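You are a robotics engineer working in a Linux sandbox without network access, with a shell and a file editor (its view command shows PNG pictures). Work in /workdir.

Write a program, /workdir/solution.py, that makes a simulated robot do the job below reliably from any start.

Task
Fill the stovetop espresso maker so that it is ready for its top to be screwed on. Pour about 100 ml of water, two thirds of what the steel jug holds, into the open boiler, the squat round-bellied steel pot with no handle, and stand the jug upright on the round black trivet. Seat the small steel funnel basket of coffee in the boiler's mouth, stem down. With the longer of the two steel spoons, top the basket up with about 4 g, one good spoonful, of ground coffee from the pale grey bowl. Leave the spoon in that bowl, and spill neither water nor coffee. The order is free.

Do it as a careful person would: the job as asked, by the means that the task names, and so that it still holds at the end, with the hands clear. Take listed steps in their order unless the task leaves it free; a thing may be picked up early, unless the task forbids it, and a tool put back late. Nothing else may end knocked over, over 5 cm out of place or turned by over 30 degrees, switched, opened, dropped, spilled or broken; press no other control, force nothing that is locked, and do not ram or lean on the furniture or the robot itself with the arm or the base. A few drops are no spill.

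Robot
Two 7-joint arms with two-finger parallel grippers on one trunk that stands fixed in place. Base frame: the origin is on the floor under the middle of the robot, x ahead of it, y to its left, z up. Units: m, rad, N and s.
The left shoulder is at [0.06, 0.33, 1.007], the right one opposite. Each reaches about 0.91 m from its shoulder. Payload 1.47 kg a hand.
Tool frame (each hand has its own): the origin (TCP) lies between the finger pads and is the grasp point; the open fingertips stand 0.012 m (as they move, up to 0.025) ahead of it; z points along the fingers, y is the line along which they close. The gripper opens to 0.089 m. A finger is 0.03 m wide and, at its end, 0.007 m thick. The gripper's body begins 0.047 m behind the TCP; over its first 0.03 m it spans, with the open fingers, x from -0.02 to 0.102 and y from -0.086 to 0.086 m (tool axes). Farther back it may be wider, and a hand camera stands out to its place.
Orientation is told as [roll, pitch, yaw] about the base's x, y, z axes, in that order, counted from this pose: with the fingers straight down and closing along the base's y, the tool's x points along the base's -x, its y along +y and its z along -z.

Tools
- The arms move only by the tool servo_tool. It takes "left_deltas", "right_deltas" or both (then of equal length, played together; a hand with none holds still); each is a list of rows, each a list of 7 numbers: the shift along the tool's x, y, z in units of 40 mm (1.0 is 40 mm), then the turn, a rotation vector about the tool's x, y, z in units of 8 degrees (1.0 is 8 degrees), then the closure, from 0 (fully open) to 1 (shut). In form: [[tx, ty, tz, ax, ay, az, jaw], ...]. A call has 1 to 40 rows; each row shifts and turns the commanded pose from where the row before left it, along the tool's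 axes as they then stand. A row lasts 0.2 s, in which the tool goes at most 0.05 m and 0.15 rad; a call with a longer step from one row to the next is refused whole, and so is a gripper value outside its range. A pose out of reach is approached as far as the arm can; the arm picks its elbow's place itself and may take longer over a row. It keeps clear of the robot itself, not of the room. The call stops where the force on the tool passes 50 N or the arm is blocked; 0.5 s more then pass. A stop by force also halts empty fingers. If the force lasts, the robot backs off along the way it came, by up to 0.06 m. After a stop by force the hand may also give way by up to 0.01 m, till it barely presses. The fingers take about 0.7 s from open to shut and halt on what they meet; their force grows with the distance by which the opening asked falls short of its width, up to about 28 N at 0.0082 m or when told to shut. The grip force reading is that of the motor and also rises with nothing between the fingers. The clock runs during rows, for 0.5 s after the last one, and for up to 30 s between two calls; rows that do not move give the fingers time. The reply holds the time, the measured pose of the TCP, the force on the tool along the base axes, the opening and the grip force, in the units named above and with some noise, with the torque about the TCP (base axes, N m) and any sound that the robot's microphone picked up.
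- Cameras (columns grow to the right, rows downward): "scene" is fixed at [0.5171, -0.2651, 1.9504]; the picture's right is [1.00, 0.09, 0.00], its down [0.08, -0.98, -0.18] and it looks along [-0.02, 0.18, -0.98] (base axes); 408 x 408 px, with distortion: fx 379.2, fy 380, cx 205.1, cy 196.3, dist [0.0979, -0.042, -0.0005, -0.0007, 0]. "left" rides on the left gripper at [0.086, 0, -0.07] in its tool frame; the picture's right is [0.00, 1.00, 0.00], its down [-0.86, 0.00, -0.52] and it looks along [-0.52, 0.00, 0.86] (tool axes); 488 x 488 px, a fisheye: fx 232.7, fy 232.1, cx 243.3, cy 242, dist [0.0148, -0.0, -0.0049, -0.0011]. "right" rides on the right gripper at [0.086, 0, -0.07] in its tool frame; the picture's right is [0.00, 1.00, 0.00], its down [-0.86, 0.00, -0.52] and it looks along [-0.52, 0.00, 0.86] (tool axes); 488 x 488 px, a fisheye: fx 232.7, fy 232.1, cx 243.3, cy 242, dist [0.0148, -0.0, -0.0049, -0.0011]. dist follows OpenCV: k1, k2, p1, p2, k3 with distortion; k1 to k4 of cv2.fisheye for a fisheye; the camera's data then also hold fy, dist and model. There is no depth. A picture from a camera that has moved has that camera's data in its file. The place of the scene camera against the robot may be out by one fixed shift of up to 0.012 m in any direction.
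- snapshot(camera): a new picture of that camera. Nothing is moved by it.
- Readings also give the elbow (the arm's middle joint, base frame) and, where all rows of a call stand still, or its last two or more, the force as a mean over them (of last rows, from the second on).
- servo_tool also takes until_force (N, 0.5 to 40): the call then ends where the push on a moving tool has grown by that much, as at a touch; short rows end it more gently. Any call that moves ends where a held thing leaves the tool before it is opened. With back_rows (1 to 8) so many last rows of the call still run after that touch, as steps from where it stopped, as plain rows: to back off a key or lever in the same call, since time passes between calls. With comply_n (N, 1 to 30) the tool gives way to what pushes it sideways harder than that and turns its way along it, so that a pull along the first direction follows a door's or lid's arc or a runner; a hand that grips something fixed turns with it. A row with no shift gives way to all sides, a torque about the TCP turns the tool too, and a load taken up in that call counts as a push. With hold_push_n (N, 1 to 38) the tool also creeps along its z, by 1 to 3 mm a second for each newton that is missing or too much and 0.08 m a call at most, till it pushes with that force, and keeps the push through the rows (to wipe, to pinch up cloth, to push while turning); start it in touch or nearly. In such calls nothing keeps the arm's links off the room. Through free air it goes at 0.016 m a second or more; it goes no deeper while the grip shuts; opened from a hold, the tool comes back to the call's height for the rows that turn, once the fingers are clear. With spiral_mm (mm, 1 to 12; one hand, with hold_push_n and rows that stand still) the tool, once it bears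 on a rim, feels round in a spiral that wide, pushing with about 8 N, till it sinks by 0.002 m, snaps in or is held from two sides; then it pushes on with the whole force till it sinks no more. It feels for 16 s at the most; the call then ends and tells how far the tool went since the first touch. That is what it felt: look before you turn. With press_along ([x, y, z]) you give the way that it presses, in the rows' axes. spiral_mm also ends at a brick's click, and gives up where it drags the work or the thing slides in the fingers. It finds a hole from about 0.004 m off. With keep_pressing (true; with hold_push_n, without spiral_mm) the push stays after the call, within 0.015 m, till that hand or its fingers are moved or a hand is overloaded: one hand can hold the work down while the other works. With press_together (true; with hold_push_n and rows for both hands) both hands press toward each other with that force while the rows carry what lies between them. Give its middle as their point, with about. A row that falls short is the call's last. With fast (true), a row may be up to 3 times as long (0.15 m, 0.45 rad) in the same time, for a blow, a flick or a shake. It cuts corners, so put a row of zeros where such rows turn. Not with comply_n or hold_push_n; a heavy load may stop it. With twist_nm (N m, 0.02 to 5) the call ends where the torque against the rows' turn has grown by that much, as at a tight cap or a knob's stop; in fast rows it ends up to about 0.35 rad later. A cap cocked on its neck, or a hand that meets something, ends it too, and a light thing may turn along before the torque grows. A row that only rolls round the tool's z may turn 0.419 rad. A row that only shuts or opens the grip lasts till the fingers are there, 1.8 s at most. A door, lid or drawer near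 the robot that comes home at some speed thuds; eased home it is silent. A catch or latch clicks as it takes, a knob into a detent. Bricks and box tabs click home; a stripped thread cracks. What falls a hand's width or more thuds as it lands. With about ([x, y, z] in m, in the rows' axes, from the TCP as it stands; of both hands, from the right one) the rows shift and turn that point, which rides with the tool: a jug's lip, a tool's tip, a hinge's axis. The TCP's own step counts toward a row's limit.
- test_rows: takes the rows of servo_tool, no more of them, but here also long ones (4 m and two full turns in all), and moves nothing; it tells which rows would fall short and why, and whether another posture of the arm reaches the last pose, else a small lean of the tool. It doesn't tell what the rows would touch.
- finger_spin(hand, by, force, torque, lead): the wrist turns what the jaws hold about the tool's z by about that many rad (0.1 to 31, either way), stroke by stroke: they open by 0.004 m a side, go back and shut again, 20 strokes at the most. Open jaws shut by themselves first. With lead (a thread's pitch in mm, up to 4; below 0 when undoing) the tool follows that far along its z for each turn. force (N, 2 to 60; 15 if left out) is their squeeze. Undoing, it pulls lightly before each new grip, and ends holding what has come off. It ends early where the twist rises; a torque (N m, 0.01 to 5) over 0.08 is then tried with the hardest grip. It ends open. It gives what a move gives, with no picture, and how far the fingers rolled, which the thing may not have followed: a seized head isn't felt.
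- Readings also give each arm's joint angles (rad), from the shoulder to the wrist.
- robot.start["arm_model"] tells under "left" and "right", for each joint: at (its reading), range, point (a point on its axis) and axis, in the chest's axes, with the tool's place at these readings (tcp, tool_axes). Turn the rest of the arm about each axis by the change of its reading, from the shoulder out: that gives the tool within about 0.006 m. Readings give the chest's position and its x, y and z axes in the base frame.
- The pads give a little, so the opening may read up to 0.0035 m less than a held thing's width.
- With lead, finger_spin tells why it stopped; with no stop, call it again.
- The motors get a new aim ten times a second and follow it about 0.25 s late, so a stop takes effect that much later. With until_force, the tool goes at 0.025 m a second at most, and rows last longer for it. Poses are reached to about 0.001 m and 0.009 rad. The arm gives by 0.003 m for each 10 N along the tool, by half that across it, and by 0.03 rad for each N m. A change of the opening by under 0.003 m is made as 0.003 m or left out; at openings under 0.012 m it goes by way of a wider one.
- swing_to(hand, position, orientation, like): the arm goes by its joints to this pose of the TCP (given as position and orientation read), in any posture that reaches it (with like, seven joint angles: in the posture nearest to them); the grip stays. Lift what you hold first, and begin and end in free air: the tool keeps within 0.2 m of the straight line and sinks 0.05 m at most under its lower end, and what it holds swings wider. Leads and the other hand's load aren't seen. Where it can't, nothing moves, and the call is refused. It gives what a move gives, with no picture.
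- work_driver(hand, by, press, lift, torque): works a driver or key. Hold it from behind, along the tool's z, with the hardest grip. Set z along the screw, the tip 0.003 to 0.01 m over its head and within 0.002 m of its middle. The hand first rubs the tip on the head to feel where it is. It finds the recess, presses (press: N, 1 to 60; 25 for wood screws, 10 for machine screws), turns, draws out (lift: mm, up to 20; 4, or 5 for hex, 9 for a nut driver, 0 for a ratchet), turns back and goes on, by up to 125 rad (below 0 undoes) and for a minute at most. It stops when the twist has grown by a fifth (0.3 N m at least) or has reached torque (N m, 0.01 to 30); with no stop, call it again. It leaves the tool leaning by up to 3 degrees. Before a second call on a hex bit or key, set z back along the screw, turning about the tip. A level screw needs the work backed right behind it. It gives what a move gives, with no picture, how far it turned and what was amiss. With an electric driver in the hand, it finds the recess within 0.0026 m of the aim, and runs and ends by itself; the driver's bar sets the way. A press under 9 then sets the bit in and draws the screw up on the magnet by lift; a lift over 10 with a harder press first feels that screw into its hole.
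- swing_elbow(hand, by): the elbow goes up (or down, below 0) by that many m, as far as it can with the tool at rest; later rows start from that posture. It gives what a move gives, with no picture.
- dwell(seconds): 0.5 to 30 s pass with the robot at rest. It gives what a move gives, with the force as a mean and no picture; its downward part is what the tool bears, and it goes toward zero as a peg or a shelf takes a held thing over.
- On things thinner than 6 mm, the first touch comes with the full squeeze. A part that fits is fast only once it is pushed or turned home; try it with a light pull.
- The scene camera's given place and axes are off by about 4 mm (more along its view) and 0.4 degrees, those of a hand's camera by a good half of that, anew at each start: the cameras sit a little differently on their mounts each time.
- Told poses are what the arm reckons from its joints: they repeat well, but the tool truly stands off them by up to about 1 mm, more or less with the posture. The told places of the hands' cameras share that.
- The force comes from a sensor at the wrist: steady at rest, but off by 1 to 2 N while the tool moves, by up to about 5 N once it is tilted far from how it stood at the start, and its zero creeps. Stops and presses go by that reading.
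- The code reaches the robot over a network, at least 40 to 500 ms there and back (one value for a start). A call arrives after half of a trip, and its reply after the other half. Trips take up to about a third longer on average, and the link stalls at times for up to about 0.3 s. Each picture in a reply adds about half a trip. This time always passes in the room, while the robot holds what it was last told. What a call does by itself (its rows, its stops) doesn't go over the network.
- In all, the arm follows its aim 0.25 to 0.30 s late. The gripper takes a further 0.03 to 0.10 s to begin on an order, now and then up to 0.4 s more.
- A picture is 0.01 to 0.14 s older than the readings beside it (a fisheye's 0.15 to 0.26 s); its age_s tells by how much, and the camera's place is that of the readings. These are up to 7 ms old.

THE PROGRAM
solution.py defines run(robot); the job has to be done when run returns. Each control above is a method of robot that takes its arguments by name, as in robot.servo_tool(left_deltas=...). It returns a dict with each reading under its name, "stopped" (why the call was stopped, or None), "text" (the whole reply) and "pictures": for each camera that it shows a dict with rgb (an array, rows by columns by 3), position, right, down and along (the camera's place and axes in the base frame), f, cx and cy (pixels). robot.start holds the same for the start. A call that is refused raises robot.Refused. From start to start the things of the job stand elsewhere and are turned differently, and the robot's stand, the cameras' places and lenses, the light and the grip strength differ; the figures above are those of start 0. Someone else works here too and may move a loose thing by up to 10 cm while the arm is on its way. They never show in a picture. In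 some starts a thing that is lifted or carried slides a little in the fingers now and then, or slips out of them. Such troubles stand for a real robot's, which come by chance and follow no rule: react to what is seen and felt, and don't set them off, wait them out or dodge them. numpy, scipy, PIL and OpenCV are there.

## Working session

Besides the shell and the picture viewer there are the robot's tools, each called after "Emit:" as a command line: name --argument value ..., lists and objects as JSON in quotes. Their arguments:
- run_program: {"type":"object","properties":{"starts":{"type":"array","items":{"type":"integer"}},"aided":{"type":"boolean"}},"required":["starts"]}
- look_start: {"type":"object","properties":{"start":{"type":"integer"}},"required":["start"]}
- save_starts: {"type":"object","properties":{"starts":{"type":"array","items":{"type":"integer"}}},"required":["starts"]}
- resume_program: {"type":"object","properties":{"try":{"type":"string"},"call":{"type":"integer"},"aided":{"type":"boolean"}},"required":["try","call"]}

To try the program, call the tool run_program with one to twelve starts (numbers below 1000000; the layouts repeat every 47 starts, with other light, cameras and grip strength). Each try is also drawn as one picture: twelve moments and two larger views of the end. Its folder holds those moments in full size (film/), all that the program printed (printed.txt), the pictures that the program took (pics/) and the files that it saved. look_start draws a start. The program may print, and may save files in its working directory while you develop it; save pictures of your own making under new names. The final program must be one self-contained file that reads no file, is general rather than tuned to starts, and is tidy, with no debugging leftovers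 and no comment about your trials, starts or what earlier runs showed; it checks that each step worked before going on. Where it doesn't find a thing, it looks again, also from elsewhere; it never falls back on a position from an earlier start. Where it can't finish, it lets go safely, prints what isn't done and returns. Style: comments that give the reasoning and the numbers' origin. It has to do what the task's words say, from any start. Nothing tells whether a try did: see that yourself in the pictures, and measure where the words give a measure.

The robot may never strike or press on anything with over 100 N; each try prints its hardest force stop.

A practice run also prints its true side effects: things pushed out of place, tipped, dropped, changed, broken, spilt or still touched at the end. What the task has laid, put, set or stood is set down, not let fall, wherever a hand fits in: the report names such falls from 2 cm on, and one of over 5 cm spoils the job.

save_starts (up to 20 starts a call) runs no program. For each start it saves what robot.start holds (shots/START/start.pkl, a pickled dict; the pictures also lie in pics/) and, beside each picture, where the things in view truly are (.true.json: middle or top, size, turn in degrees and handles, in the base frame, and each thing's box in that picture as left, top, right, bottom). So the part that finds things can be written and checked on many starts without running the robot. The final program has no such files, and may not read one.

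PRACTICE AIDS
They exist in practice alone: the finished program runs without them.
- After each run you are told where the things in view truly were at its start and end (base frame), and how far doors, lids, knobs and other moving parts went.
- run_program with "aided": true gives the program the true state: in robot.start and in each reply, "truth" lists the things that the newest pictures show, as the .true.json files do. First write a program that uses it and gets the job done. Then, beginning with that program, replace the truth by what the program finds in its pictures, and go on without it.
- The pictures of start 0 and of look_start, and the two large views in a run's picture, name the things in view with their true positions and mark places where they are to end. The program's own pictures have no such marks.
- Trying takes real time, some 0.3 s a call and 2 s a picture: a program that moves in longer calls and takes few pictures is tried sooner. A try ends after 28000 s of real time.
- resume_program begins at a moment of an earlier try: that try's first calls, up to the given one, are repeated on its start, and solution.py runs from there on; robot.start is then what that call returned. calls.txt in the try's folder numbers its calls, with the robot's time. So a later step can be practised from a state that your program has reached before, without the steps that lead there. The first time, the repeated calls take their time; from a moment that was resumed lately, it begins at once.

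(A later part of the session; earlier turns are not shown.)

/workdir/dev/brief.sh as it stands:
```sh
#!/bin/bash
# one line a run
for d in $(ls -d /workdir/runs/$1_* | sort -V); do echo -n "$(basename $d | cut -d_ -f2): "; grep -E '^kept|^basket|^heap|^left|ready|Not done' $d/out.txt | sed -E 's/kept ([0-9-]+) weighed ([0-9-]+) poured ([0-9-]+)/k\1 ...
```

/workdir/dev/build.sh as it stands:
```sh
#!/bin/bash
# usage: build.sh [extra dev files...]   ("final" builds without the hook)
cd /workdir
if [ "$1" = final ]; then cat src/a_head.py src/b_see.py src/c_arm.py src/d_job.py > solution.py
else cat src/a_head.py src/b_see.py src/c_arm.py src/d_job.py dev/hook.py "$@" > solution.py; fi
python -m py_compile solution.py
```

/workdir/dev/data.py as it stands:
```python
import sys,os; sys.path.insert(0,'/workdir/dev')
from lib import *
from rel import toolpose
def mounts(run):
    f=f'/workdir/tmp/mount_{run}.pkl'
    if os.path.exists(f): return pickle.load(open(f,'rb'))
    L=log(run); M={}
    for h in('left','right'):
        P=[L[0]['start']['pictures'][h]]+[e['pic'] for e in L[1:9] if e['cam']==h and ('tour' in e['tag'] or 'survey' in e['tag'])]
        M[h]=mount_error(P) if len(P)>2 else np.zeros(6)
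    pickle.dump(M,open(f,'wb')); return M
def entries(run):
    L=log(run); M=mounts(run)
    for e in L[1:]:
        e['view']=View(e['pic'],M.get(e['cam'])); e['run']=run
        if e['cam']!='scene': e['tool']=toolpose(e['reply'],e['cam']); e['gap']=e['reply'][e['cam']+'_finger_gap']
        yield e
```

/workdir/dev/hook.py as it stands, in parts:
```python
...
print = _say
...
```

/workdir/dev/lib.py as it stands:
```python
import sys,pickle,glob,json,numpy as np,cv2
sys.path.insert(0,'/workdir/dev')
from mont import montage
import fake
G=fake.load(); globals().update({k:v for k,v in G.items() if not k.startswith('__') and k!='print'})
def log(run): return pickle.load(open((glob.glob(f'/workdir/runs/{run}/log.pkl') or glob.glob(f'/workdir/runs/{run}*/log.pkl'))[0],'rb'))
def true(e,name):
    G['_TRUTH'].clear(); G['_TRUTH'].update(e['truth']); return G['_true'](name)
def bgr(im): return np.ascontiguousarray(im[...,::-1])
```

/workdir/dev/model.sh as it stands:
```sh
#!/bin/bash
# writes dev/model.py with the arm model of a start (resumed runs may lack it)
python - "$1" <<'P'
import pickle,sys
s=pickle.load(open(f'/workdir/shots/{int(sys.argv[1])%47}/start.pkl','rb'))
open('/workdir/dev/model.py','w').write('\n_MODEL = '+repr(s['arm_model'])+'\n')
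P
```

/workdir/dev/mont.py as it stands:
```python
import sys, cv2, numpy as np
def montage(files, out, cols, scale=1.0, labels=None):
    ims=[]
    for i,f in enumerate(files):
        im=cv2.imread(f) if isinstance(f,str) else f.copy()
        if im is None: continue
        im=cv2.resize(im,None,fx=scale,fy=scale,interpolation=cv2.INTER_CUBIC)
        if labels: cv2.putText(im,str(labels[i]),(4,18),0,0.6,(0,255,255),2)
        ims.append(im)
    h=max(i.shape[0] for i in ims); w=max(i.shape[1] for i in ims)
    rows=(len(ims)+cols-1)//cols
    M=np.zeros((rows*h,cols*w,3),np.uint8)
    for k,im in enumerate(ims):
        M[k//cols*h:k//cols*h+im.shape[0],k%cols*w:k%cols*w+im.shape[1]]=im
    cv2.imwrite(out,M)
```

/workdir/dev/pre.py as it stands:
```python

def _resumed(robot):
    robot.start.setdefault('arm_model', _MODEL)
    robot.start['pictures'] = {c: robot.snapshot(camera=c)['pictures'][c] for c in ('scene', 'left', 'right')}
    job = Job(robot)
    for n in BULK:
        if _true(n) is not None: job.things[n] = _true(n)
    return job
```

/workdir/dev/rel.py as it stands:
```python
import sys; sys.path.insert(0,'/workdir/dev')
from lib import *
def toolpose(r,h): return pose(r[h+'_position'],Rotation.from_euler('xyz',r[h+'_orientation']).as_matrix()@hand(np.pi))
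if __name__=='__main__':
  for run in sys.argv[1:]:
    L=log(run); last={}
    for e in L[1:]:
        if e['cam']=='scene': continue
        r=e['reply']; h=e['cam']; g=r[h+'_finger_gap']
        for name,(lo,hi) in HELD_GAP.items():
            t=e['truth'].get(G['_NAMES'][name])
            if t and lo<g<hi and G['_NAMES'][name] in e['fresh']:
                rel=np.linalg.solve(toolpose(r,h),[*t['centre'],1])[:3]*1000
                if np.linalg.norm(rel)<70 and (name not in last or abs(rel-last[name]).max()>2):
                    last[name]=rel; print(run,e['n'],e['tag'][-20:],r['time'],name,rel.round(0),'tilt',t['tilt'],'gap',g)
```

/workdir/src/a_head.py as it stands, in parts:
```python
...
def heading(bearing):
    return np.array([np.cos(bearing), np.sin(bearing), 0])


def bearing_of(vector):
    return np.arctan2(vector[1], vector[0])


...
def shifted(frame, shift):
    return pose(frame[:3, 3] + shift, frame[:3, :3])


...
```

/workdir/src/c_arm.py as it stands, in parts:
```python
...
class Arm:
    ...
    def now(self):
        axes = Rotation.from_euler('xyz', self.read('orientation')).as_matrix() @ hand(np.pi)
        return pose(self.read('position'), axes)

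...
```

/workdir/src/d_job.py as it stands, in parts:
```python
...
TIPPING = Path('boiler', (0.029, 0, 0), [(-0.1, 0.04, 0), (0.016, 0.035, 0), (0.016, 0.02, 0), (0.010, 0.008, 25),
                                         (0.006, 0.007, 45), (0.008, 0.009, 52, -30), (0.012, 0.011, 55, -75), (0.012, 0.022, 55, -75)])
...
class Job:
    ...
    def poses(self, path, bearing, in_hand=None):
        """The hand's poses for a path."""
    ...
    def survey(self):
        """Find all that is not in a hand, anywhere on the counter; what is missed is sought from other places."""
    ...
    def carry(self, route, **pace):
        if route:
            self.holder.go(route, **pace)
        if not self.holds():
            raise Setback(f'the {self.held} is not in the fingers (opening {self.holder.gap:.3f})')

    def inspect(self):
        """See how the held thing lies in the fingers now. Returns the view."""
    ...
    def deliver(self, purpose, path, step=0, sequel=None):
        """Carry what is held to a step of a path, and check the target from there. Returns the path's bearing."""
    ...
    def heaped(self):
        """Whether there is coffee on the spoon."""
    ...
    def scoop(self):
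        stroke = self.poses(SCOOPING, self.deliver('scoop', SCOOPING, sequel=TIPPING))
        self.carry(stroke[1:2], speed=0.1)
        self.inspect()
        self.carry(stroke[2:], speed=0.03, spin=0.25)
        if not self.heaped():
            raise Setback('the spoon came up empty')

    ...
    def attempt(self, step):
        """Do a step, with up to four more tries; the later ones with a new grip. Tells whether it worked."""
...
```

```bash
cd /workdir; dev/brief.sh 054 | grep -v '^ '; dev/brief.sh 056 | grep -v '^ '; cat > dev/r18.py <<'P'
def _run(robot):
    job=Job(robot); job.survey(); job.attempt(job.take_spoon); job.scoop(); job.inspect()
    job.deliver('empty the spoon', TIPPING); job.heaped()
P
dev/build.sh dev/r18.py
```

```text
start8: k77w68p70 k46w96p100 basket [(np.float64(0.37), np.float64(1.2)), (np.float64(0.52), np.float64(22.7)), (np.float64(0.65), np.float64(27.4))] [0.531  0.0744 0.9962] 24 basket [(np.float64(0.7), np.float64(0.3)), (np.float64(0.65), np.float64(9.1)), (np.float64(0.5), np.float64(18.2))] [0.5261 0.072  0.9788] 145 h0.0 h0.98 h0.0 L0.38 OK 
start9: k86w87p76 k66w113p99 basket [(np.float64(0.44), np.float64(1.3)), (np.float64(0.63), np.float64(20.8)), (np.float64(0.7), np.float64(25.8))] [ 0.3721 -0.0199  0.994 ] 96 basket [(np.float64(0.7), np.float64(0.2)), (np.float64(0.67), np.float64(7.0)), (np.float64(0.5), np.float64(18.5))] [ 0.3737 -0.0258  0.9784] 159 h0.0 h0.74 h0.0 L0.46 OK 
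start10: k74w76p76 k46w101p102 basket [(np.float64(0.47), np.float64(3.4)), (np.float64(0.62), np.float64(16.6)), (np.float64(0.67), np.float64(22.5))] [0.4613 0.2646 0.995 ] 12 basket [(np.float64(0.7), np.float64(0.0)), (np.float64(0.65), np.float64(8.7)), (np.float64(0.53), np.float64(18.4))] [0.4558 0.2611 0.9795] 158 h0.0 h0.95 h0.0 L0.4 OK 
start24: k82w72p70 k52w100p99 basket [(np.float64(0.43), np.float64(1.7)), (np.float64(0.64), np.float64(20.9)), (np.float64(0.72), np.float64(25.7))] [0.5004 0.0974 0.9941] 87 basket [(np.float64(0.71), np.float64(0.1)), (np.float64(0.67), np.float64(6.8)), (np.float64(0.56), np.float64(14.9))] [0.4993 0.0922 0.9798] 59 h0.0 h1.0 h0.0 L0.35 OK 
start25: k77w88p80 k57w106p99 basket [(np.float64(0.34), np.float64(1.7)), (np.float64(0.36), np.float64(14.6)), (np.float64(0.61), np.float64(27.0))] [ 0.5286 -0.0503  0.996 ] 75 basket [(np.float64(0.69), np.float64(0.4)), (np.float64(0.65), np.float64(10.9)), (np.float64(0.62), np.float64(15.6))] [ 0.5273 -0.0568  0.9798] 168 h0.0 h0.85 h0.01 L0.34 OK 
start14: k74w80p76 k35w106p115 b26.9(0.68) b0.6(0.69) h0.0 h0.88 h0.0 L0.38 OK 
start15: k80w78p70 k50w105p100 b26.4(0.65) b0.4(0.67) h0.0 h0.82 h0.0 L0.4 OK 
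start16: k80w79p70 k49w102p101 b24.1(0.65) b1.0(0.7) h0.0 h0.62 h0.0 L0.45 OK 
start18: k82w72p68 k53w93p97 b22.3(0.67) b0.7(0.71) h0.0 h0.0 Not done: top up the coffee; leave the spoon in the bowl. 
start19: k78w71p72 k48w100p102 b25.0(0.62) b0.1(0.71) h0.0 h0.71 h0.0 L0.38 OK 
start20: k79w63p71 k48w97p102 b21.6(0.66) b0.4(0.68) h0.0 h0.54 h0.0 L0.39 OK 
start23: k78w83p72 k49w83p98 b28.8(0.69) b1.0(0.7) h0.0 h0.69 h0.0 L0.37 OK 
start26: k80w76p70 k48w98p102 b28.4(0.67) b0.2(0.7) h0.0 h0.43 h0.0 L0.34 OK 
start27: k80w51p66 k46w91p104 b22.5(0.63) b0.7(0.68) h0.0 h0.56 h0.0 L0.4 OK 
start28: k79w74p71 k50w91p100 b26.0(0.64) b0.9(0.7) h0.0 h0.39 h0.0 L0.43 OK 
start29: k79w64p71 k52w91p98 Not done: seat the basket; top up the coffee; leave the spoon in the bowl. 
start30: k76w81p74 k49w103p101 b23.1(0.64) b0.2(0.7) h0.0 h0.37 h0.0 L0.45 OK 
```

Emit:
run_program --starts '[30,28,26,20,14,24]' --aided true

```text
start 30: the program ran to its end; ended at 76 s after 54 calls; force stops 0; side effects: coffee spoon is still touched; something was spilt; picture: runs/059_start30/film.png
truly, at the start (base frame, m): steel milk jug middle [0.358, -0.184, 0.965], turned 127.0 degrees; espresso maker boiler middle [0.437, 0.13, 0.944], turned 89.0 degrees; trivet top [0.615, -0.292, 0.928], turned -53.0 degrees; coffee funnel basket middle [0.346, 0.423, 0.941], turned 124.0 degrees; moka pot top [0.437, 0.13, 0.914], turned 89.0 degrees; spoon middle [0.786, 0.023, 0.921], turned -66.0 degrees; cereal bowl middle [0.693, 0.298, 0.942], turned -141.0 degrees
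truly, at the end (base frame, m): steel milk jug middle [0.358, -0.184, 0.965], turned 127.0 degrees; espresso maker boiler middle [0.437, 0.13, 0.944], turned 89.0 degrees; trivet top [0.615, -0.292, 0.928], turned -53.0 degrees; coffee funnel basket middle [0.346, 0.423, 0.941], turned 124.0 degrees; moka pot top [0.437, 0.13, 0.914], turned 89.0 degrees; spoon middle [0.437, 0.323, 1.014], turned -90.0 degrees; cereal bowl middle [0.693, 0.298, 0.942], turned -141.0 degrees
truly, parts that move: espresso maker lid turns from 0 (shut) to 108 (open) degrees: -0 at the start, -0 to -0 on the way, -0 at the end; cloth cupboard drawer slides from 0 (shut) to 475 (open) mm: 0 at the start, 0 to 0 on the way, 0 at the end; swing-top jar clasp turns from 0 (shut) to 75 (open) degrees: 33 at the start, 33 to 33 on the way, 33 at the end; timer start key slides from 0 (shut) to 2 (open) mm: -0 at the start, -0 to -0 on the way, -0 at the end; swing-top jar lid turns from 0 (shut) to 192 (open) degrees: 192 at the start, 192 to 192 on the way, 192 at the end

start 28: the program ran to its end; ended at 105 s after 73 calls; force stops 0; side effects: spilled 4 ml or g; coffee spoon is still touched; something was spilt; picture: runs/059_start28/film.png
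truly, at the start (base frame, m): steel milk jug middle [0.491, -0.351, 0.965], turned 70.0 degrees; espresso maker boiler middle [0.381, 0.001, 0.944], turned -156.0 degrees; trivet top [0.698, -0.38, 0.928], turned -5.0 degrees; coffee funnel basket middle [0.509, 0.361, 0.941], turned -95.0 degrees; moka pot top [0.381, 0.001, 0.914], turned -156.0 degrees; spoon middle [0.786, -0.135, 0.921], turned 21.0 degrees; cereal bowl middle [0.667, 0.223, 0.942], turned 125.0 degrees
truly, at the end (base frame, m): steel milk jug middle [0.491, -0.351, 0.965], turned 70.0 degrees; espresso maker boiler middle [0.381, 0.001, 0.944], turned -156.0 degrees; trivet top [0.698, -0.38, 0.928], turned -5.0 degrees; coffee funnel basket middle [0.509, 0.361, 0.941], turned -95.0 degrees; moka pot top [0.381, 0.001, 0.914], turned -156.0 degrees; spoon middle [0.64, 0.273, 1.004], turned -61.0 degrees; cereal bowl middle [0.667, 0.223, 0.942], turned 125.0 degrees; espresso maker lid middle [0.91, 0.072, 1.029], turned to -0.0 degrees (shut 0.0, open 108.0); espresso maker top middle [0.91, 0.071, 0.972], turned -90.0 degrees; espresso cup middle [0.75, 0.62, 0.938], turned 110.0 degrees; swing-top coffee jar middle [1.009, 0.247, 0.977], turned -71.0 degrees
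truly, parts that move: espresso maker lid turns from 0 (shut) to 108 (open) degrees: -0 at the start, -0 to -0 on the way, -0 at the end; swing-top jar clasp turns from 0 (shut) to 75 (open) degrees: 33 at the start, 33 to 33 on the way, 33 at the end
<run_path>.Setback: the spoon came up empty

start 26: the program ran to its end; ended at 89 s after 54 calls; force stops 0; side effects: spilled 3 ml or g; coffee spoon is still touched; something was spilt; picture: runs/059_start26/film.png
truly, at the start (base frame, m): steel milk jug middle [0.488, -0.315, 0.965], turned 122.0 degrees; espresso maker boiler middle [0.372, 0.063, 0.944], turned 16.0 degrees; trivet top [0.674, -0.362, 0.928], turned -97.0 degrees; coffee funnel basket middle [0.444, 0.204, 0.941], turned -23.0 degrees; moka pot top [0.372, 0.063, 0.914], turned 16.0 degrees; spoon middle [0.636, -0.115, 0.921], turned -74.0 degrees; cereal bowl middle [0.706, 0.109, 0.942], turned 126.0 degrees
truly, at the end (base frame, m): steel milk jug middle [0.488, -0.315, 0.965], turned 122.0 degrees; espresso maker boiler middle [0.372, 0.063, 0.944], turned 16.0 degrees; trivet top [0.674, -0.362, 0.928], turned -97.0 degrees; coffee funnel basket middle [0.444, 0.204, 0.941], turned -23.0 degrees; moka pot top [0.372, 0.063, 0.914], turned 16.0 degrees; spoon middle [0.373, 0.256, 1.013], turned -90.0 degrees; cereal bowl middle [0.706, 0.109, 0.942], turned 126.0 degrees
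truly, parts that move: espresso maker lid turns from 0 (shut) to 108 (open) degrees: -0 at the start, -0 to -0 on the way, -0 at the end; swing-top jar clasp turns from 0 (shut) to 75 (open) degrees: 33 at the start, 33 to 33 on the way, 33 at the end; swing-top jar lid turns from 0 (shut) to 192 (open) degrees: 192 at the start, 192 to 192 on the way, 192 at the end

start 20: the program ran to its end; ended at 119 s after 80 calls; force stops 0; side effects: spilled 3 ml or g; coffee spoon is still touched; something was spilt; picture: runs/059_start20/film.png
truly, at the start (base frame, m): steel milk jug middle [0.403, -0.264, 0.965], turned 34.0 degrees; espresso maker boiler middle [0.419, 0.213, 0.944], turned 67.0 degrees; trivet top [0.623, -0.33, 0.928], turned -179.0 degrees; coffee funnel basket middle [0.376, -0.015, 0.941], turned -77.0 degrees; moka pot top [0.419, 0.213, 0.914], turned 67.0 degrees; spoon middle [0.716, -0.101, 0.921], turned 44.0 degrees; cereal bowl middle [0.734, 0.149, 0.942], turned -59.0 degrees
truly, at the end (base frame, m): steel milk jug middle [0.403, -0.264, 0.965], turned 34.0 degrees; espresso maker boiler middle [0.419, 0.213, 0.944], turned 67.0 degrees; trivet top [0.623, -0.33, 0.928], turned -179.0 degrees; coffee funnel basket middle [0.376, -0.015, 0.941], turned -77.0 degrees; spoon middle [0.324, 0.043, 1.014], turned 60.0 degrees; cereal bowl middle [0.734, 0.149, 0.942], turned -59.0 degrees
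truly, parts that move: espresso maker lid turns from 0 (shut) to 108 (open) degrees: -0 at the start, -0 to -0 on the way, -0 at the end; rear right ring knob turns from 0 (shut) to 285 (open) degrees: 0 at the start, 0 to 0 on the way, 0 at the end; swing-top jar clasp turns from 0 (shut) to 75 (open) degrees: 33 at the start, 33 to 33 on the way, 33 at the end; swing-top jar lid turns from 0 (shut) to 192 (open) degrees: 192 at the start, 192 to 192 on the way, 192 at the end

start 14: the program ran to its end; ended at 81 s after 54 calls; force stops 0; side effects: spilled 4 ml or g; coffee spoon is still touched; something was spilt; picture: runs/059_start14/film.png
truly, at the start (base frame, m): steel milk jug middle [0.375, 0.072, 0.965], turned -26.0 degrees; espresso maker boiler middle [0.461, 0.305, 0.944], turned 10.0 degrees; trivet top [0.608, -0.321, 0.928], turned 78.0 degrees; coffee funnel basket middle [0.541, 0.186, 0.941], turned -1.0 degrees; moka pot top [0.461, 0.305, 0.914], turned 10.0 degrees; spoon middle [0.77, -0.013, 0.921], turned 4.0 degrees; cereal bowl middle [0.681, 0.282, 0.942], turned -138.0 degrees
truly, at the end (base frame, m): steel milk jug middle [0.375, 0.072, 0.965], turned -26.0 degrees; espresso maker boiler middle [0.461, 0.305, 0.944], turned 10.0 degrees; trivet top [0.608, -0.321, 0.928], turned 78.0 degrees; coffee funnel basket middle [0.541, 0.186, 0.941], turned -1.0 degrees; moka pot top [0.461, 0.305, 0.914], turned 10.0 degrees; spoon middle [0.364, 0.472, 1.014], turned -60.0 degrees; cereal bowl middle [0.681, 0.282, 0.942], turned -138.0 degrees; espresso cup middle [0.645, 0.68, 0.938], turned 150.0 degrees; espresso cup middle [0.75, 0.67, 0.938], turned 110.0 degrees
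truly, parts that move: espresso maker lid turns from 0 (shut) to 108 (open) degrees: -0 at the start, -0 to -0 on the way, -0 at the end; swing-top jar clasp turns from 0 (shut) to 75 (open) degrees: 33 at the start, 33 to 33 on the way, 33 at the end; rear right ring knob turns from 0 (shut) to 285 (open) degrees: 0 at the start, 0 to 0 on the way, 0 at the end; front right ring knob turns from 0 (shut) to 285 (open) degrees: 0 at the start, 0 to 0 on the way, 0 at the end; timer start key slides from 0 (shut) to 2 (open) mm: -0 at the start, -0 to -0 on the way, -0 at the end; swing-top jar lid turns from 0 (shut) to 192 (open) degrees: 192 at the start, 192 to 192 on the way, 192 at the end

start 24: the program ran to its end; ended at 169 s after 99 calls; force stops 0; side effects: coffee spoon was dropped, not set down; picture: runs/059_start24/film.png
truly, at the start (base frame, m): steel milk jug middle [0.439, -0.045, 0.965], turned 76.0 degrees; espresso maker boiler middle [0.5, 0.093, 0.944], turned 1.0 degrees; trivet top [0.66, -0.326, 0.928], turned 167.0 degrees; coffee funnel basket middle [0.488, 0.401, 0.941], turned 64.0 degrees; moka pot top [0.5, 0.093, 0.914], turned 1.0 degrees; spoon middle [0.748, -0.092, 0.921], turned 17.0 degrees; cereal bowl middle [0.829, 0.137, 0.942], turned 90.0 degrees
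truly, at the end (base frame, m): steel milk jug middle [0.439, -0.045, 0.965], turned 76.0 degrees; espresso maker boiler middle [0.5, 0.093, 0.944], turned 1.0 degrees; trivet top [0.66, -0.326, 0.928], turned 167.0 degrees; coffee funnel basket middle [0.488, 0.401, 0.941], turned 64.0 degrees; moka pot top [0.5, 0.093, 0.914], turned 1.0 degrees; spoon middle [0.723, 0.126, 0.921], turned -49.0 degrees; cereal bowl middle [0.829, 0.137, 0.942], turned 90.0 degrees; espresso maker lid middle [0.96, 0.122, 1.029], turned to -0.0 degrees (shut 0.0, open 108.0); espresso maker top middle [0.96, 0.121, 0.972], turned -90.0 degrees; swing-top coffee jar middle [1.059, 0.297, 0.977], turned -71.0 degrees
truly, parts that move: oven mode dial turns from 0 (shut) to 270 (open) degrees: 0 at the start, 0 to 0 on the way, 0 at the end; oven temperature dial turns from 0 (shut) to 260 (open) degrees: 0 at the start, 0 to 0 on the way, 0 at the end; espresso maker lid turns from 0 (shut) to 108 (open) degrees: -0 at the start, -0 to -0 on the way, -0 at the end; front right ring knob turns from 0 (shut) to 285 (open) degrees: 0 at the start, 0 to 0 on the way, 0 at the end; rear right ring knob turns from 0 (shut) to 285 (open) degrees: 0 at the start, 0 to 0 on the way, 0 at the end; swing-top jar clasp turns from 0 (shut) to 75 (open) degrees: 33 at the start, 33 to 33 on the way, 33 at the end
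<run_path>.Setback: the left hand was stopped: stopped in row 10 (left hand): the held thing left the tool; the commanded pose is now the measured one
```

```bash
cd /workdir; grep -H -E "heap|inspect" runs/059_*/out.txt | cut -c1-170; cat > tmp/v.py <<'P'
import sys; sys.path.insert(0,'/workdir/dev')
from data import *
ims=[]
for run in sys.argv[1:]:
    E=[e for e in entries(run) if 'heaped' in e['tag'] or ('inspect' in e['tag'] and 'scoop' in e['tag'] and 'deliver' not in e['tag'])]
    print(run,[(e['n'],e['tag']) for e in E])
    for e in E[-3:]:
        im=bgr(e['view'].rgb)[120:330,150:340]; im=cv2.resize(im,None,fx=1.5,fy=1.5,interpolation=cv2.INTER_CUBIC)
        cv2.putText(im,f"{run[4:]} {e['n']}",(3,14),0,0.5,(0,255,255),1); ims.append(im)
while len(ims)%6: ims.append(ims[0]*0)
cv2.imwrite('/workdir/tmp/m.png',np.vstack([np.hstack(ims[i:i+6]) for i in range(0,len(ims),6)]))
P
python -W ignore tmp/v.py 059_start30 059_start28 059_start26 059_start20 059_start14
```

```text
runs/059_start14/out.txt:  inspect 39 scoop/deliver/inspect spoon (0.00) change 0.0mm 0.0d gap 0.0072 err [-1.1 -0.1 -0.7] tilt 0.3/4
runs/059_start14/out.txt:  inspect 43 scoop/deliver/inspect spoon (0.00) change 0.0mm 0.0d gap 0.0072 err [-0.1  0.3 -0.3] tilt 0.4/3
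runs/059_start14/out.txt:  find 43 scoop/deliver/inspect bowl err 1.4,-0.9 moved 1.9 [0.6, 0.52]
runs/059_start14/out.txt:  inspect 45 _run_module_as_main/scoop/inspect spoon (0.00) change 0.0mm 0.0d gap 0.0072 err [-0.9  0.2 -0.8] tilt 40.2/42
runs/059_start14/out.txt:heap 0.68
runs/059_start14/out.txt:  inspect 48 _run_module_as_main/inspect spoon (0.00) change 0.0mm 0.0d gap 0.0072 err [-0.9  0.  -0.8] tilt 0.3/3
runs/059_start14/out.txt:  inspect 49 _run_module_as_main/deliver/inspect spoon (0.00) change 0.0mm 0.0d gap 0.0072 err [-0.9  0.  -0.8] tilt 0.3/3
runs/059_start14/out.txt:  inspect 53 _run_module_as_main/deliver/inspect spoon (0.00) change 0.0mm 0.0d gap 0.0072 err [-0.5 -0.4 -0.7] tilt 0.2/6
runs/059_start14/out.txt:  find 53 _run_module_as_main/deliver/inspect boiler err -0.4,-1.3 moved 0.6 [0.74, 0.66, 0.38]
runs/059_start14/out.txt:heap 0.65
runs/059_start20/out.txt:  inspect 65 scoop/deliver/inspect spoon (0.00) change 0.0mm 0.0d gap 0.0072 err [-0.1 -0.2 -0.3] tilt 0.1/5
runs/059_start20/out.txt:  inspect 69 scoop/deliver/inspect spoon (0.00) change 0.0mm 0.0d gap 0.0072 err [ 0.4 -0.7 -0.6] tilt 0.3/3
runs/059_start20/out.txt:  find 69 scoop/deliver/inspect bowl err 0.3,-0.6 moved 2.3 [0.57, 0.49, 0.16]
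runs/059_start20/out.txt:  inspect 71 _run_module_as_main/scoop/inspect spoon (0.00) change 0.0mm 0.0d gap 0.0072 err [-0.6 -0.1 -1.2] tilt 40.0/40
runs/059_start20/out.txt:heap 0.92
runs/059_start20/out.txt:  inspect 74 _run_module_as_main/inspect spoon (0.00) change 0.0mm 0.0d gap 0.0072 err [ 0.3 -0.7 -0.3] tilt 0.2/3
runs/059_start20/out.txt:  inspect 75 _run_module_as_main/deliver/inspect spoon (0.00) change 0.0mm 0.0d gap 0.0072 err [ 0.3 -0.7 -0.3] tilt 0.2/3
runs/059_start20/out.txt:  inspect 79 _run_module_as_main/deliver/inspect spoon (0.00) change 0.0mm 0.0d gap 0.0072 err [ 0.4 -0.5 -0.3] tilt 0.4/2
runs/059_start20/out.txt:  find 79 _run_module_as_main/deliver/inspect boiler err -0.6,-1.7 moved 2.5 [0.74, 0.66, 0.39]
runs/059_start20/out.txt:heap 0.78
runs/059_start24/out.txt:  inspect 96 scoop/deliver/inspect spoon (0.00) change 0.0mm 0.0d gap 0.0076 err [0.1 0.7 0.1] tilt 0.1/17
runs/059_start24/out.txt:    job=Job(robot); job.survey(); job.attempt(job.take_spoon); job.scoop(); job.inspect()
runs/059_start26/out.txt:  inspect 39 scoop/deliver/inspect spoon (0.00) change 0.0mm 0.0d gap 0.0072 err [0.6 0.  0.3] tilt 0.1/2
runs/059_start26/out.txt:  inspect 43 scoop/deliver/inspect spoon (0.00) change 0.0mm 0.0d gap 0.0072 err [-0.   0.2  1. ] tilt 0.0/2
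runs/059_start26/out.txt:  find 43 scoop/deliver/inspect bowl err 1.7,-1.7 moved 2.9 [0.58, 0.5]
runs/059_start26/out.txt:  inspect 45 _run_module_as_main/scoop/inspect spoon (0.00) change 0.0mm 0.0d gap 0.0072 err [ 0.7  0.8 -0.3] tilt 39.9/40
runs/059_start26/out.txt:heap 0.55
runs/059_start26/out.txt:  inspect 48 _run_module_as_main/inspect spoon (0.00) change 0.0mm 0.0d gap 0.0072 err [ 0.6  0.7 -0.1] tilt 0.1/1
runs/059_start26/out.txt:  inspect 49 _run_module_as_main/deliver/inspect spoon (0.00) change 0.0mm 0.0d gap 0.0072 err [ 0.6  0.7 -0.1] tilt 0.1/1
runs/059_start26/out.txt:  inspect 53 _run_module_as_main/deliver/inspect spoon (0.00) change 0.0mm 0.0d gap 0.0072 err [-0.3  0.4  0.4] tilt 0.4/1
runs/059_start26/out.txt:  find 53 _run_module_as_main/deliver/inspect boiler err -0.2,0.4 moved 1.3 [0.71, 0.63, 0.34]
runs/059_start26/out.txt:heap 0.51
runs/059_start28/out.txt:  inspect 65 scoop/deliver/inspect spoon (0.00) change 0.0mm 0.0d gap 0.0073 err [-3.4  1.4 -1.8] tilt 0.0/2
runs/059_start28/out.txt:  inspect 69 scoop/deliver/inspect spoon (0.00) change 0.0mm 0.0d gap 0.0073 err [-4.2  1.4 -1.8] tilt 0.1/2
runs/059_start28/out.txt:  find 69 scoop/deliver/inspect bowl err -0.0,1.1 moved 2.6 [0.64, 0.56]
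runs/059_start28/out.txt:  inspect 71 _run_module_as_main/scoop/inspect spoon (0.00) change 0.0mm 0.0d gap 0.0073 err [-4.5  0.4 -2.1] tilt 40.0/40
runs/059_start28/out.txt:heap 0.29
runs/059_start28/out.txt:    job=Job(robot); job.survey(); job.attempt(job.take_spoon); job.scoop(); job.inspect()
runs/059_start30/out.txt:  inspect 39 scoop/deliver/inspect spoon (0.00) change 0.0mm 0.0d gap 0.0069 err [-0.4  0.4  0.3] tilt 0.0/2
runs/059_start30/out.txt:  inspect 43 scoop/deliver/inspect spoon (0.00) change 0.0mm 0.0d gap 0.0069 err [-0.1  0.1 -0.2] tilt 0.1/1
runs/059_start30/out.txt:  find 43 scoop/deliver/inspect bowl err 0.8,-1.5 moved 3.1 [0.64, 0.56, 0.18]
runs/059_start30/out.txt:  inspect 45 _run_module_as_main/scoop/inspect spoon (0.00) change 0.0mm 0.0d gap 0.0069 err [-0.3  0.4 -0.4] tilt 39.8/40
runs/059_start30/out.txt:heap 0.43
runs/059_start30/out.txt:  inspect 48 _run_module_as_main/inspect spoon (0.00) change 0.0mm 0.0d gap 0.0069 err [ 0.6  0.9 -0.2] tilt 0.2/1
runs/059_start30/out.txt:  inspect 49 _run_module_as_main/deliver/inspect spoon (0.00) change 0.0mm 0.0d gap 0.0069 err [ 0.6  0.9 -0.2] tilt 0.2/1
runs/059_start30/out.txt:  inspect 53 _run_module_as_main/deliver/inspect spoon (0.00) change 0.0mm 0.0d gap 0.0069 err [ 0.1 -0.3 -0.4] tilt 0.3/1
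runs/059_start30/out.txt:  find 53 _run_module_as_main/deliver/inspect boiler err -0.3,0.2 moved 0.9 [0.73, 0.65, 0.39]
runs/059_start30/out.txt:heap 0.4
059_start30 [(45, '_run_module_as_main/scoop/inspect'), (47, '_run_module_as_main/scoop/heaped'), (54, '_run_module_as_main/heaped')]
059_start28 [(71, '_run_module_as_main/scoop/inspect'), (73, '_run_module_as_main/scoop/heaped')]
059_start26 [(45, '_run_module_as_main/scoop/inspect'), (47, '_run_module_as_main/scoop/heaped'), (54, '_run_module_as_main/heaped')]
059_start20 [(71, '_run_module_as_main/scoop/inspect'), (73, '_run_module_as_main/scoop/heaped'), (80, '_run_module_as_main/heaped')]
059_start14 [(45, '_run_module_as_main/scoop/inspect'), (47, '_run_module_as_main/scoop/heaped'), (54, '_run_module_as_main/heaped')]
```

View /workdir/tmp/m.png

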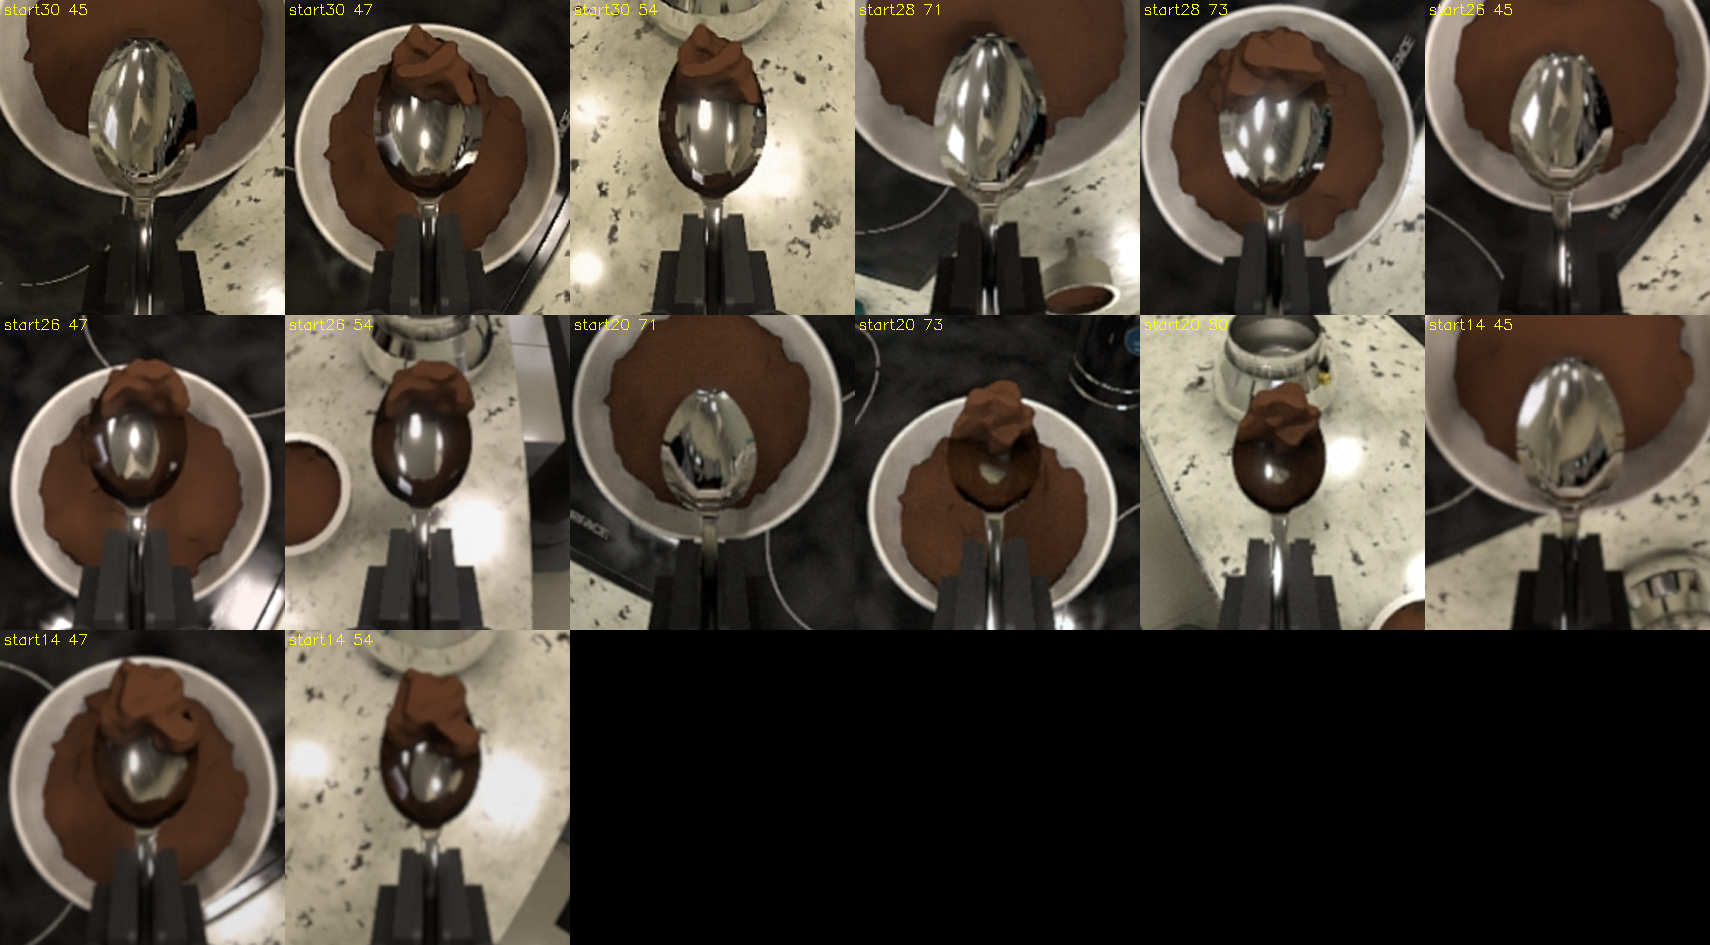

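```bash
cd /workdir; ls runs/059_start30; ls runs | tr '\n' ' '; echo; grep -l -i "spill" runs/*/*.txt runs/*/*.json 2>/dev/null | head; grep -n -A2 "^SCOOPING" dev/d_job_v*.py | cut -c1-220
```

```text
calls.txt
film
film.png
log.pkl
out.txt
pics
printed.txt
solution.py
003_start0 004_start16 005_start15 006_start15 007_start16 008_start16 009_start16 010_start16 011_start16 012_start16 013_start0 013_start1 013_start6 014_start0 015_start0 015_start21 016_start0 017_start0 018_start0 018_start10 018_start12 018_start2 018_start3 018_start4 018_start5 018_start7 018_start8 018_start9 019_start0 020_start12 021_start12 022_start12 023_start6 024_start6 025_start3 026_start7 027_start7 028_start0 028_start2 028_start4 028_start7 029_start7 030_start0 031_start0 032_start0 033_start2 034_start2 035_start15 035_start17 035_start3 035_start4 035_start49 035_start8 036_start0 036_start13 036_start18 036_start2 036_start21 036_start22 036_start29 036_start7 037_start0 038_start21 039_start0 040_start0 041_start0 042_start0 043_start7 044_start2 045_start12 045_start4 045_start5 045_start6 046_start0 047_start21 048_start21 049_start21 050_start21 051_start21 052_start1 052_start13 052_start17 052_start3 052_start8 053_start8 054_start10 054_start24 054_start25 054_start8 054_start9 055_start47025 055_start9 056_start14 056_start15 056_start16 056_start18 056_start19 056_start20 056_start23 056_start26 056_start27 056_start28 056_start29 056_start30 057_start29 058_start29 059_start14 059_start20 059_start24 059_start26 059_start28 059_start30 
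dev/d_job_v3.py:57:SCOOPING = Path('bowl', (0, 0, 0), [(0, 0.048, 0), (-0.012, 0.018, 40), (-0.004, -0.016, 40), (0.011, -0.024, 28),
dev/d_job_v3.py-58-                                    (0.017, -0.014, 15), (0.016, 0.013, 0), (0.005, 0.038, 0)])
dev/d_job_v3.py-59-# Coffee starts to slide off the tip at about 30 degrees, and the last of it goes at 70.
--
dev/d_job_v4.py:57:SCOOPING = Path('bowl', (0, 0, 0), [(0, 0.048, 0), (-0.012, 0.018, 40), (-0.004, -0.016, 40), (0.011, -0.024, 28),
dev/d_job_v4.py-58-                                    (0.017, -0.014, 15), (0.016, 0.013, 0), (0.005, 0.038, 0)])
dev/d_job_v4.py-59-# Coffee starts to slide off the tip at about 30 degrees. The last of it needs 70, which a roll
--
dev/d_job_v5.py:62:SCOOPING = Path('bowl', (0, 0, 0), [(0, 0.048, 0), (-0.012, 0.018, 40), (-0.004, -0.0135, 40), (0.011, -0.0215, 28),
dev/d_job_v5.py-63-                                    (0.017, -0.0115, 15), (0.016, 0.013, 0), (0.005, 0.038, 0)])
dev/d_job_v5.py-64-# Coffee starts to slide off the tip at about 30 degrees. The last of it needs 70, which a roll
--
dev/d_job_v6.py:61:SCOOPING = Path('bowl', (0, 0, 0), [(0, 0.048, 0), (-0.012, 0.018, 40), (-0.004, -0.0135, 40), (0.011, -0.0215, 28),
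dev/d_job_v6.py-62-                                    (0.017, -0.0115, 15), (0.016, 0.013, 0), (0.005, 0.038, 0)])
dev/d_job_v6.py-63-# Coffee starts to slide off the tip at about 30 degrees. The last of it needs 70, which a roll
```

```bash
cd /workdir; cat > tmp/a.py <<'P'
import sys; sys.path.insert(0,'/workdir/dev')
from lib import *
for run in ('059_start30','059_start14','059_start26'):
    for e in log(run)[-8:]:
        r=e['reply']; print(run,e['n'],e['tag'][-20:],r['left_contact_force'],r['left_moment'],r.get('left_mean force'),[k for k in r if 'mean' in k])
P
python -W ignore tmp/a.py; tail -15 runs/059_start30/calls.txt | cut -c1-150
```

```text
059_start30 39 coop/deliver/inspect [-1.1, -0.1, 0.1] [0.08, -0.11, 0.09] None []
059_start30 43 coop/deliver/inspect [-1.0, -0.3, 0.0] [0.08, -0.11, 0.1] None []
059_start30 45 s_main/scoop/inspect [0.0, -0.3, -0.6] [0.05, 0.0, -0.01] None []
059_start30 47 as_main/scoop/heaped [-0.8, -0.3, 0.0] [0.09, -0.08, 0.08] None []
059_start30 48 dule_as_main/inspect [-0.8, -0.3, 0.0] [0.09, -0.08, 0.08] None []
059_start30 49 main/deliver/inspect [-0.8, -0.3, 0.0] [0.09, -0.08, 0.08] None []
059_start30 53 main/deliver/inspect [-0.9, -0.2, -0.2] [0.05, -0.11, 0.08] None []
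059_start30 54 odule_as_main/heaped [-0.9, -0.2, -0.2] [0.05, -0.11, 0.08] None []
059_start14 39 coop/deliver/inspect [0.1, 0.3, -0.6] [-0.02, 0.01, -0.02] None []
059_start14 43 coop/deliver/inspect [0.4, 0.1, -0.4] [0.01, 0.04, -0.03] None []
059_start14 45 s_main/scoop/inspect [-0.2, -0.2, -0.1] [0.02, -0.04, 0.0] None []
059_start14 47 as_main/scoop/heaped [-0.1, 0.1, -0.7] [0.0, -0.03, -0.02] None []
059_start14 48 dule_as_main/inspect [-0.1, 0.1, -0.7] [0.0, -0.03, -0.02] None []
059_start14 49 main/deliver/inspect [-0.1, 0.1, -0.7] [0.0, -0.03, -0.02] None []
059_start14 53 main/deliver/inspect [0.6, 0.3, -0.6] [-0.01, 0.08, -0.06] None []
059_start14 54 odule_as_main/heaped [0.6, 0.3, -0.6] [-0.01, 0.08, -0.06] None []
059_start26 39 coop/deliver/inspect [0.2, 0.1, -1.5] [-0.12, -0.01, -0.05] None []
059_start26 43 coop/deliver/inspect [-0.3, 0.3, -1.6] [-0.14, -0.07, -0.02] None []
059_start26 45 s_main/scoop/inspect [0.4, -0.7, -0.4] [0.11, 0.06, -0.01] None []
059_start26 47 as_main/scoop/heaped [0.0, 0.1, -1.7] [-0.13, -0.07, -0.03] None []
059_start26 48 dule_as_main/inspect [0.0, 0.1, -1.7] [-0.13, -0.07, -0.03] None []
059_start26 49 main/deliver/inspect [0.0, 0.1, -1.7] [-0.13, -0.07, -0.03] None []
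059_start26 53 main/deliver/inspect [-0.3, -0.3, -1.1] [-0.04, -0.02, 0.0] None []
059_start26 54 odule_as_main/heaped [-0.3, -0.3, -1.1] [-0.04, -0.02, 0.0] None []
40 55.6 s test_rows
41 57.6 s servo_tool
42 61.5 s servo_tool
43 61.7 s snapshot
44 64.2 s servo_tool
45 64.3 s snapshot
46 70.5 s servo_tool
47 70.6 s snapshot
48 70.8 s snapshot
49 71.0 s snapshot
50 71.3 s test_rows
51 72.1 s servo_tool
52 75.2 s servo_tool
53 75.3 s snapshot
54 75.8 s snapshot
```

```bash
cd /workdir; cat > dev/mk19.py <<'P'
"""writes dev/r19.py: scoop from a moment when the spoon is over the bowl. usage: run call 'steps expression'"""
import sys; sys.path.insert(0,'/workdir/dev')
from lib import *
run,call,expr=sys.argv[1],int(sys.argv[2]),sys.argv[3]
L=log(run); e=[e for e in L[1:] if e['n']==call][0]
open('/workdir/dev/r19.py','w').write(f'''
def _deeper(d): return [(a,u-d/1000*(2<=i<=4),p) for i,(a,u,p) in enumerate(SCOOPING.steps)]
SCOOPING=SCOOPING._replace(steps={expr})
def _run(robot):
    job=_resumed(robot); arm=job.left; arm.jaw=1.0
    job.holder,job.held,job.origin=arm,'spoon',job.things.pop('spoon'); job.in_hand=np.array({e['in_hand'][2].tolist()})
    job.things['bowl']=np.array({e['found']['bowl'][1].tolist()})
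    b=bearing_of((arm.now@job.in_hand)[:,0]); stroke=job.poses(SCOOPING,b)
    job.carry(stroke[1:2],speed=0.1); job.carry(stroke[2:],speed=0.03,spin=0.25); job.heaped()
    job.carry([shifted(stroke[-1],-0.15*heading(b))],speed=0.1); job.heaped()
''')
P
dev/model.sh 30; python -W ignore dev/mk19.py 059_start30 43 '_deeper(2.5)'; dev/build.sh dev/model.py dev/pre.py dev/r19.py
```

```text
(no output)
```

Emit:
resume_program --try "059_start30" --call 43 --aided true

```text
start 30: the program ran to its end; ended at 74 s after 8 calls; force stops 0; side effects: spilled 5 ml or g; coffee spoon is still touched; something was spilt; picture: runs/060_start30/film.png
truly, at the start (base frame, m): steel milk jug middle [0.358, -0.184, 0.965], turned 127.0 degrees; espresso maker boiler middle [0.437, 0.13, 0.944], turned 89.0 degrees; trivet top [0.615, -0.292, 0.928], turned -53.0 degrees; coffee funnel basket middle [0.346, 0.423, 0.941], turned 124.0 degrees; moka pot top [0.437, 0.13, 0.914], turned 89.0 degrees; spoon middle [0.786, 0.023, 0.921], turned -66.0 degrees; cereal bowl middle [0.693, 0.298, 0.942], turned -141.0 degrees
truly, at the end (base frame, m): steel milk jug middle [0.358, -0.184, 0.965], turned 127.0 degrees; espresso maker boiler middle [0.437, 0.13, 0.944], turned 89.0 degrees; trivet top [0.615, -0.292, 0.928], turned -53.0 degrees; coffee funnel basket middle [0.346, 0.423, 0.941], turned 124.0 degrees; moka pot top [0.437, 0.13, 0.914], turned 89.0 degrees; spoon middle [0.59, 0.479, 1.004], turned -60.0 degrees; cereal bowl middle [0.693, 0.298, 0.942], turned -141.0 degrees; espresso cup middle [0.645, 0.73, 0.938], turned 150.0 degrees; espresso cup middle [0.75, 0.72, 0.938], turned 110.0 degrees; swing-top jar lid middle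 [0.973, 0.454, 1.019], turned to 192.0 degrees (shut 0.0, open 192.0); teaspoon middle [0.73, 0.825, 0.917], turned 5.0 degrees; espresso maker lid middle [0.91, 0.172, 1.029], turned to -0.0 degrees (shut 0.0, open 108.0); sugar bowl middle [0.885, 0.795, 0.942], turned -90.0 degrees; swing-top coffee jar middle [1.009, 0.347, 0.977], turned -71.0 degrees; espresso maker top middle [0.91, 0.171, 0.972], turned -90.0 degrees
truly, parts that move: espresso maker lid turns from 0 (shut) to 108 (open) degrees: -0 at the start, -0 to -0 on the way, -0 at the end; cloth cupboard drawer slides from 0 (shut) to 475 (open) mm: 0 at the start, 0 to 0 on the way, 0 at the end; swing-top jar clasp turns from 0 (shut) to 75 (open) degrees: 33 at the start, 33 to 33 on the way, 33 at the end; timer start key slides from 0 (shut) to 2 (open) mm: -0 at the start, -0 to -0 on the way, -0 at the end; swing-top jar lid turns from 0 (shut) to 192 (open) degrees: 192 at the start, 192 to 192 on the way, 192 at the end
```

```bash
cd /workdir; python -W ignore dev/mk19.py 059_start30 43 '_deeper(5)'; dev/build.sh dev/model.py dev/pre.py dev/r19.py
```

```text
(no output)
```

Emit:
resume_program --try "059_start30" --call 43 --aided true

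```text
start 30: the program ran to its end; ended at 74 s after 8 calls; force stops 0; side effects: spilled 5 ml or g; coffee spoon is still touched; something was spilt; picture: runs/061_start30/film.png
truly, at the start (base frame, m): steel milk jug middle [0.358, -0.184, 0.965], turned 127.0 degrees; espresso maker boiler middle [0.437, 0.13, 0.944], turned 89.0 degrees; trivet top [0.615, -0.292, 0.928], turned -53.0 degrees; coffee funnel basket middle [0.346, 0.423, 0.941], turned 124.0 degrees; moka pot top [0.437, 0.13, 0.914], turned 89.0 degrees; spoon middle [0.786, 0.023, 0.921], turned -66.0 degrees; cereal bowl middle [0.693, 0.298, 0.942], turned -141.0 degrees
truly, at the end (base frame, m): steel milk jug middle [0.358, -0.184, 0.965], turned 127.0 degrees; espresso maker boiler middle [0.437, 0.13, 0.944], turned 89.0 degrees; trivet top [0.615, -0.292, 0.928], turned -53.0 degrees; coffee funnel basket middle [0.346, 0.423, 0.941], turned 124.0 degrees; moka pot top [0.437, 0.13, 0.914], turned 89.0 degrees; spoon middle [0.589, 0.479, 1.004], turned -60.0 degrees; cereal bowl middle [0.693, 0.298, 0.942], turned -141.0 degrees; espresso cup middle [0.645, 0.73, 0.938], turned 150.0 degrees; espresso cup middle [0.75, 0.72, 0.938], turned 110.0 degrees; swing-top jar lid middle [0.973, 0.454, 1.019], turned to 192.0 degrees (shut 0.0, open 192.0); teaspoon middle [0.73, 0.825, 0.917], turned 5.0 degrees; espresso maker lid middle [0.91, 0.172, 1.029], turned to -0.0 degrees (shut 0.0, open 108.0); sugar bowl middle [0.885, 0.795, 0.942], turned -90.0 degrees; swing-top coffee jar middle [1.009, 0.347, 0.977], turned -71.0 degrees; espresso maker top middle [0.91, 0.171, 0.972], turned -90.0 degrees
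truly, parts that move: espresso maker lid turns from 0 (shut) to 108 (open) degrees: -0 at the start, -0 to -0 on the way, -0 at the end; swing-top jar lid turns from 0 (shut) to 192 (open) degrees: 192 at the start, 192 to 192 on the way, 192 at the end; swing-top jar clasp turns from 0 (shut) to 75 (open) degrees: 33 at the start, 33 to 33 on the way, 33 at the end
```

```bash
cd /workdir; python -W ignore dev/mk19.py 059_start30 43 '_deeper(8)'; dev/build.sh dev/model.py dev/pre.py dev/r19.py
```

```text
(no output)
```

Emit:
resume_program --try "059_start30" --call 43 --aided true

```text
start 30: the program ran to its end; ended at 74 s after 8 calls; force stops 0; side effects: spilled 6 ml or g; coffee spoon is still touched; something was spilt; picture: runs/062_start30/film.png
truly, at the start (base frame, m): steel milk jug middle [0.358, -0.184, 0.965], turned 127.0 degrees; espresso maker boiler middle [0.437, 0.13, 0.944], turned 89.0 degrees; trivet top [0.615, -0.292, 0.928], turned -53.0 degrees; coffee funnel basket middle [0.346, 0.423, 0.941], turned 124.0 degrees; moka pot top [0.437, 0.13, 0.914], turned 89.0 degrees; spoon middle [0.786, 0.023, 0.921], turned -66.0 degrees; cereal bowl middle [0.693, 0.298, 0.942], turned -141.0 degrees
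truly, at the end (base frame, m): steel milk jug middle [0.358, -0.184, 0.965], turned 127.0 degrees; espresso maker boiler middle [0.437, 0.13, 0.944], turned 89.0 degrees; trivet top [0.615, -0.292, 0.928], turned -53.0 degrees; coffee funnel basket middle [0.346, 0.423, 0.941], turned 124.0 degrees; moka pot top [0.437, 0.13, 0.914], turned 89.0 degrees; spoon middle [0.589, 0.478, 1.005], turned -60.0 degrees; cereal bowl middle [0.693, 0.298, 0.942], turned -141.0 degrees; espresso cup middle [0.645, 0.73, 0.938], turned 150.0 degrees; espresso cup middle [0.75, 0.72, 0.938], turned 110.0 degrees; swing-top jar lid middle [0.973, 0.454, 1.019], turned to 192.0 degrees (shut 0.0, open 192.0); teaspoon middle [0.73, 0.825, 0.917], turned 5.0 degrees; espresso maker lid middle [0.91, 0.172, 1.029], turned to -0.0 degrees (shut 0.0, open 108.0); sugar bowl middle [0.885, 0.795, 0.942], turned -90.0 degrees; swing-top coffee jar middle [1.009, 0.347, 0.977], turned -71.0 degrees; espresso maker top middle [0.91, 0.171, 0.972], turned -90.0 degrees
truly, parts that move: espresso maker lid turns from 0 (shut) to 108 (open) degrees: -0 at the start, -0 to -0 on the way, -0 at the end; swing-top jar lid turns from 0 (shut) to 192 (open) degrees: 192 at the start, 192 to 192 on the way, 192 at the end; swing-top jar clasp turns from 0 (shut) to 75 (open) degrees: 33 at the start, 33 to 33 on the way, 33 at the end
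```

```bash
cd /workdir; cat > tmp/v2.py <<'P'
import sys; sys.path.insert(0,'/workdir/dev')
from lib import *
ims=[]
for run in sys.argv[1:]:
    e=log(run)[-1]
    im=bgr(e['pic']['rgb'])[110:280,170:320]; im=cv2.resize(im,None,fx=2.5,fy=2.5,interpolation=cv2.INTER_CUBIC)
    cv2.putText(im,f"{run}",(3,14),0,0.5,(0,0,255),1); ims.append(im)
while len(ims)%4: ims.append(ims[0]*0)
cv2.imwrite('/workdir/tmp/m.png',np.vstack([np.hstack(ims[i:i+4]) for i in range(0,len(ims),4)]))
P
python -W ignore tmp/v2.py 059_start30 060 061 062
```

```text
(no output)
```

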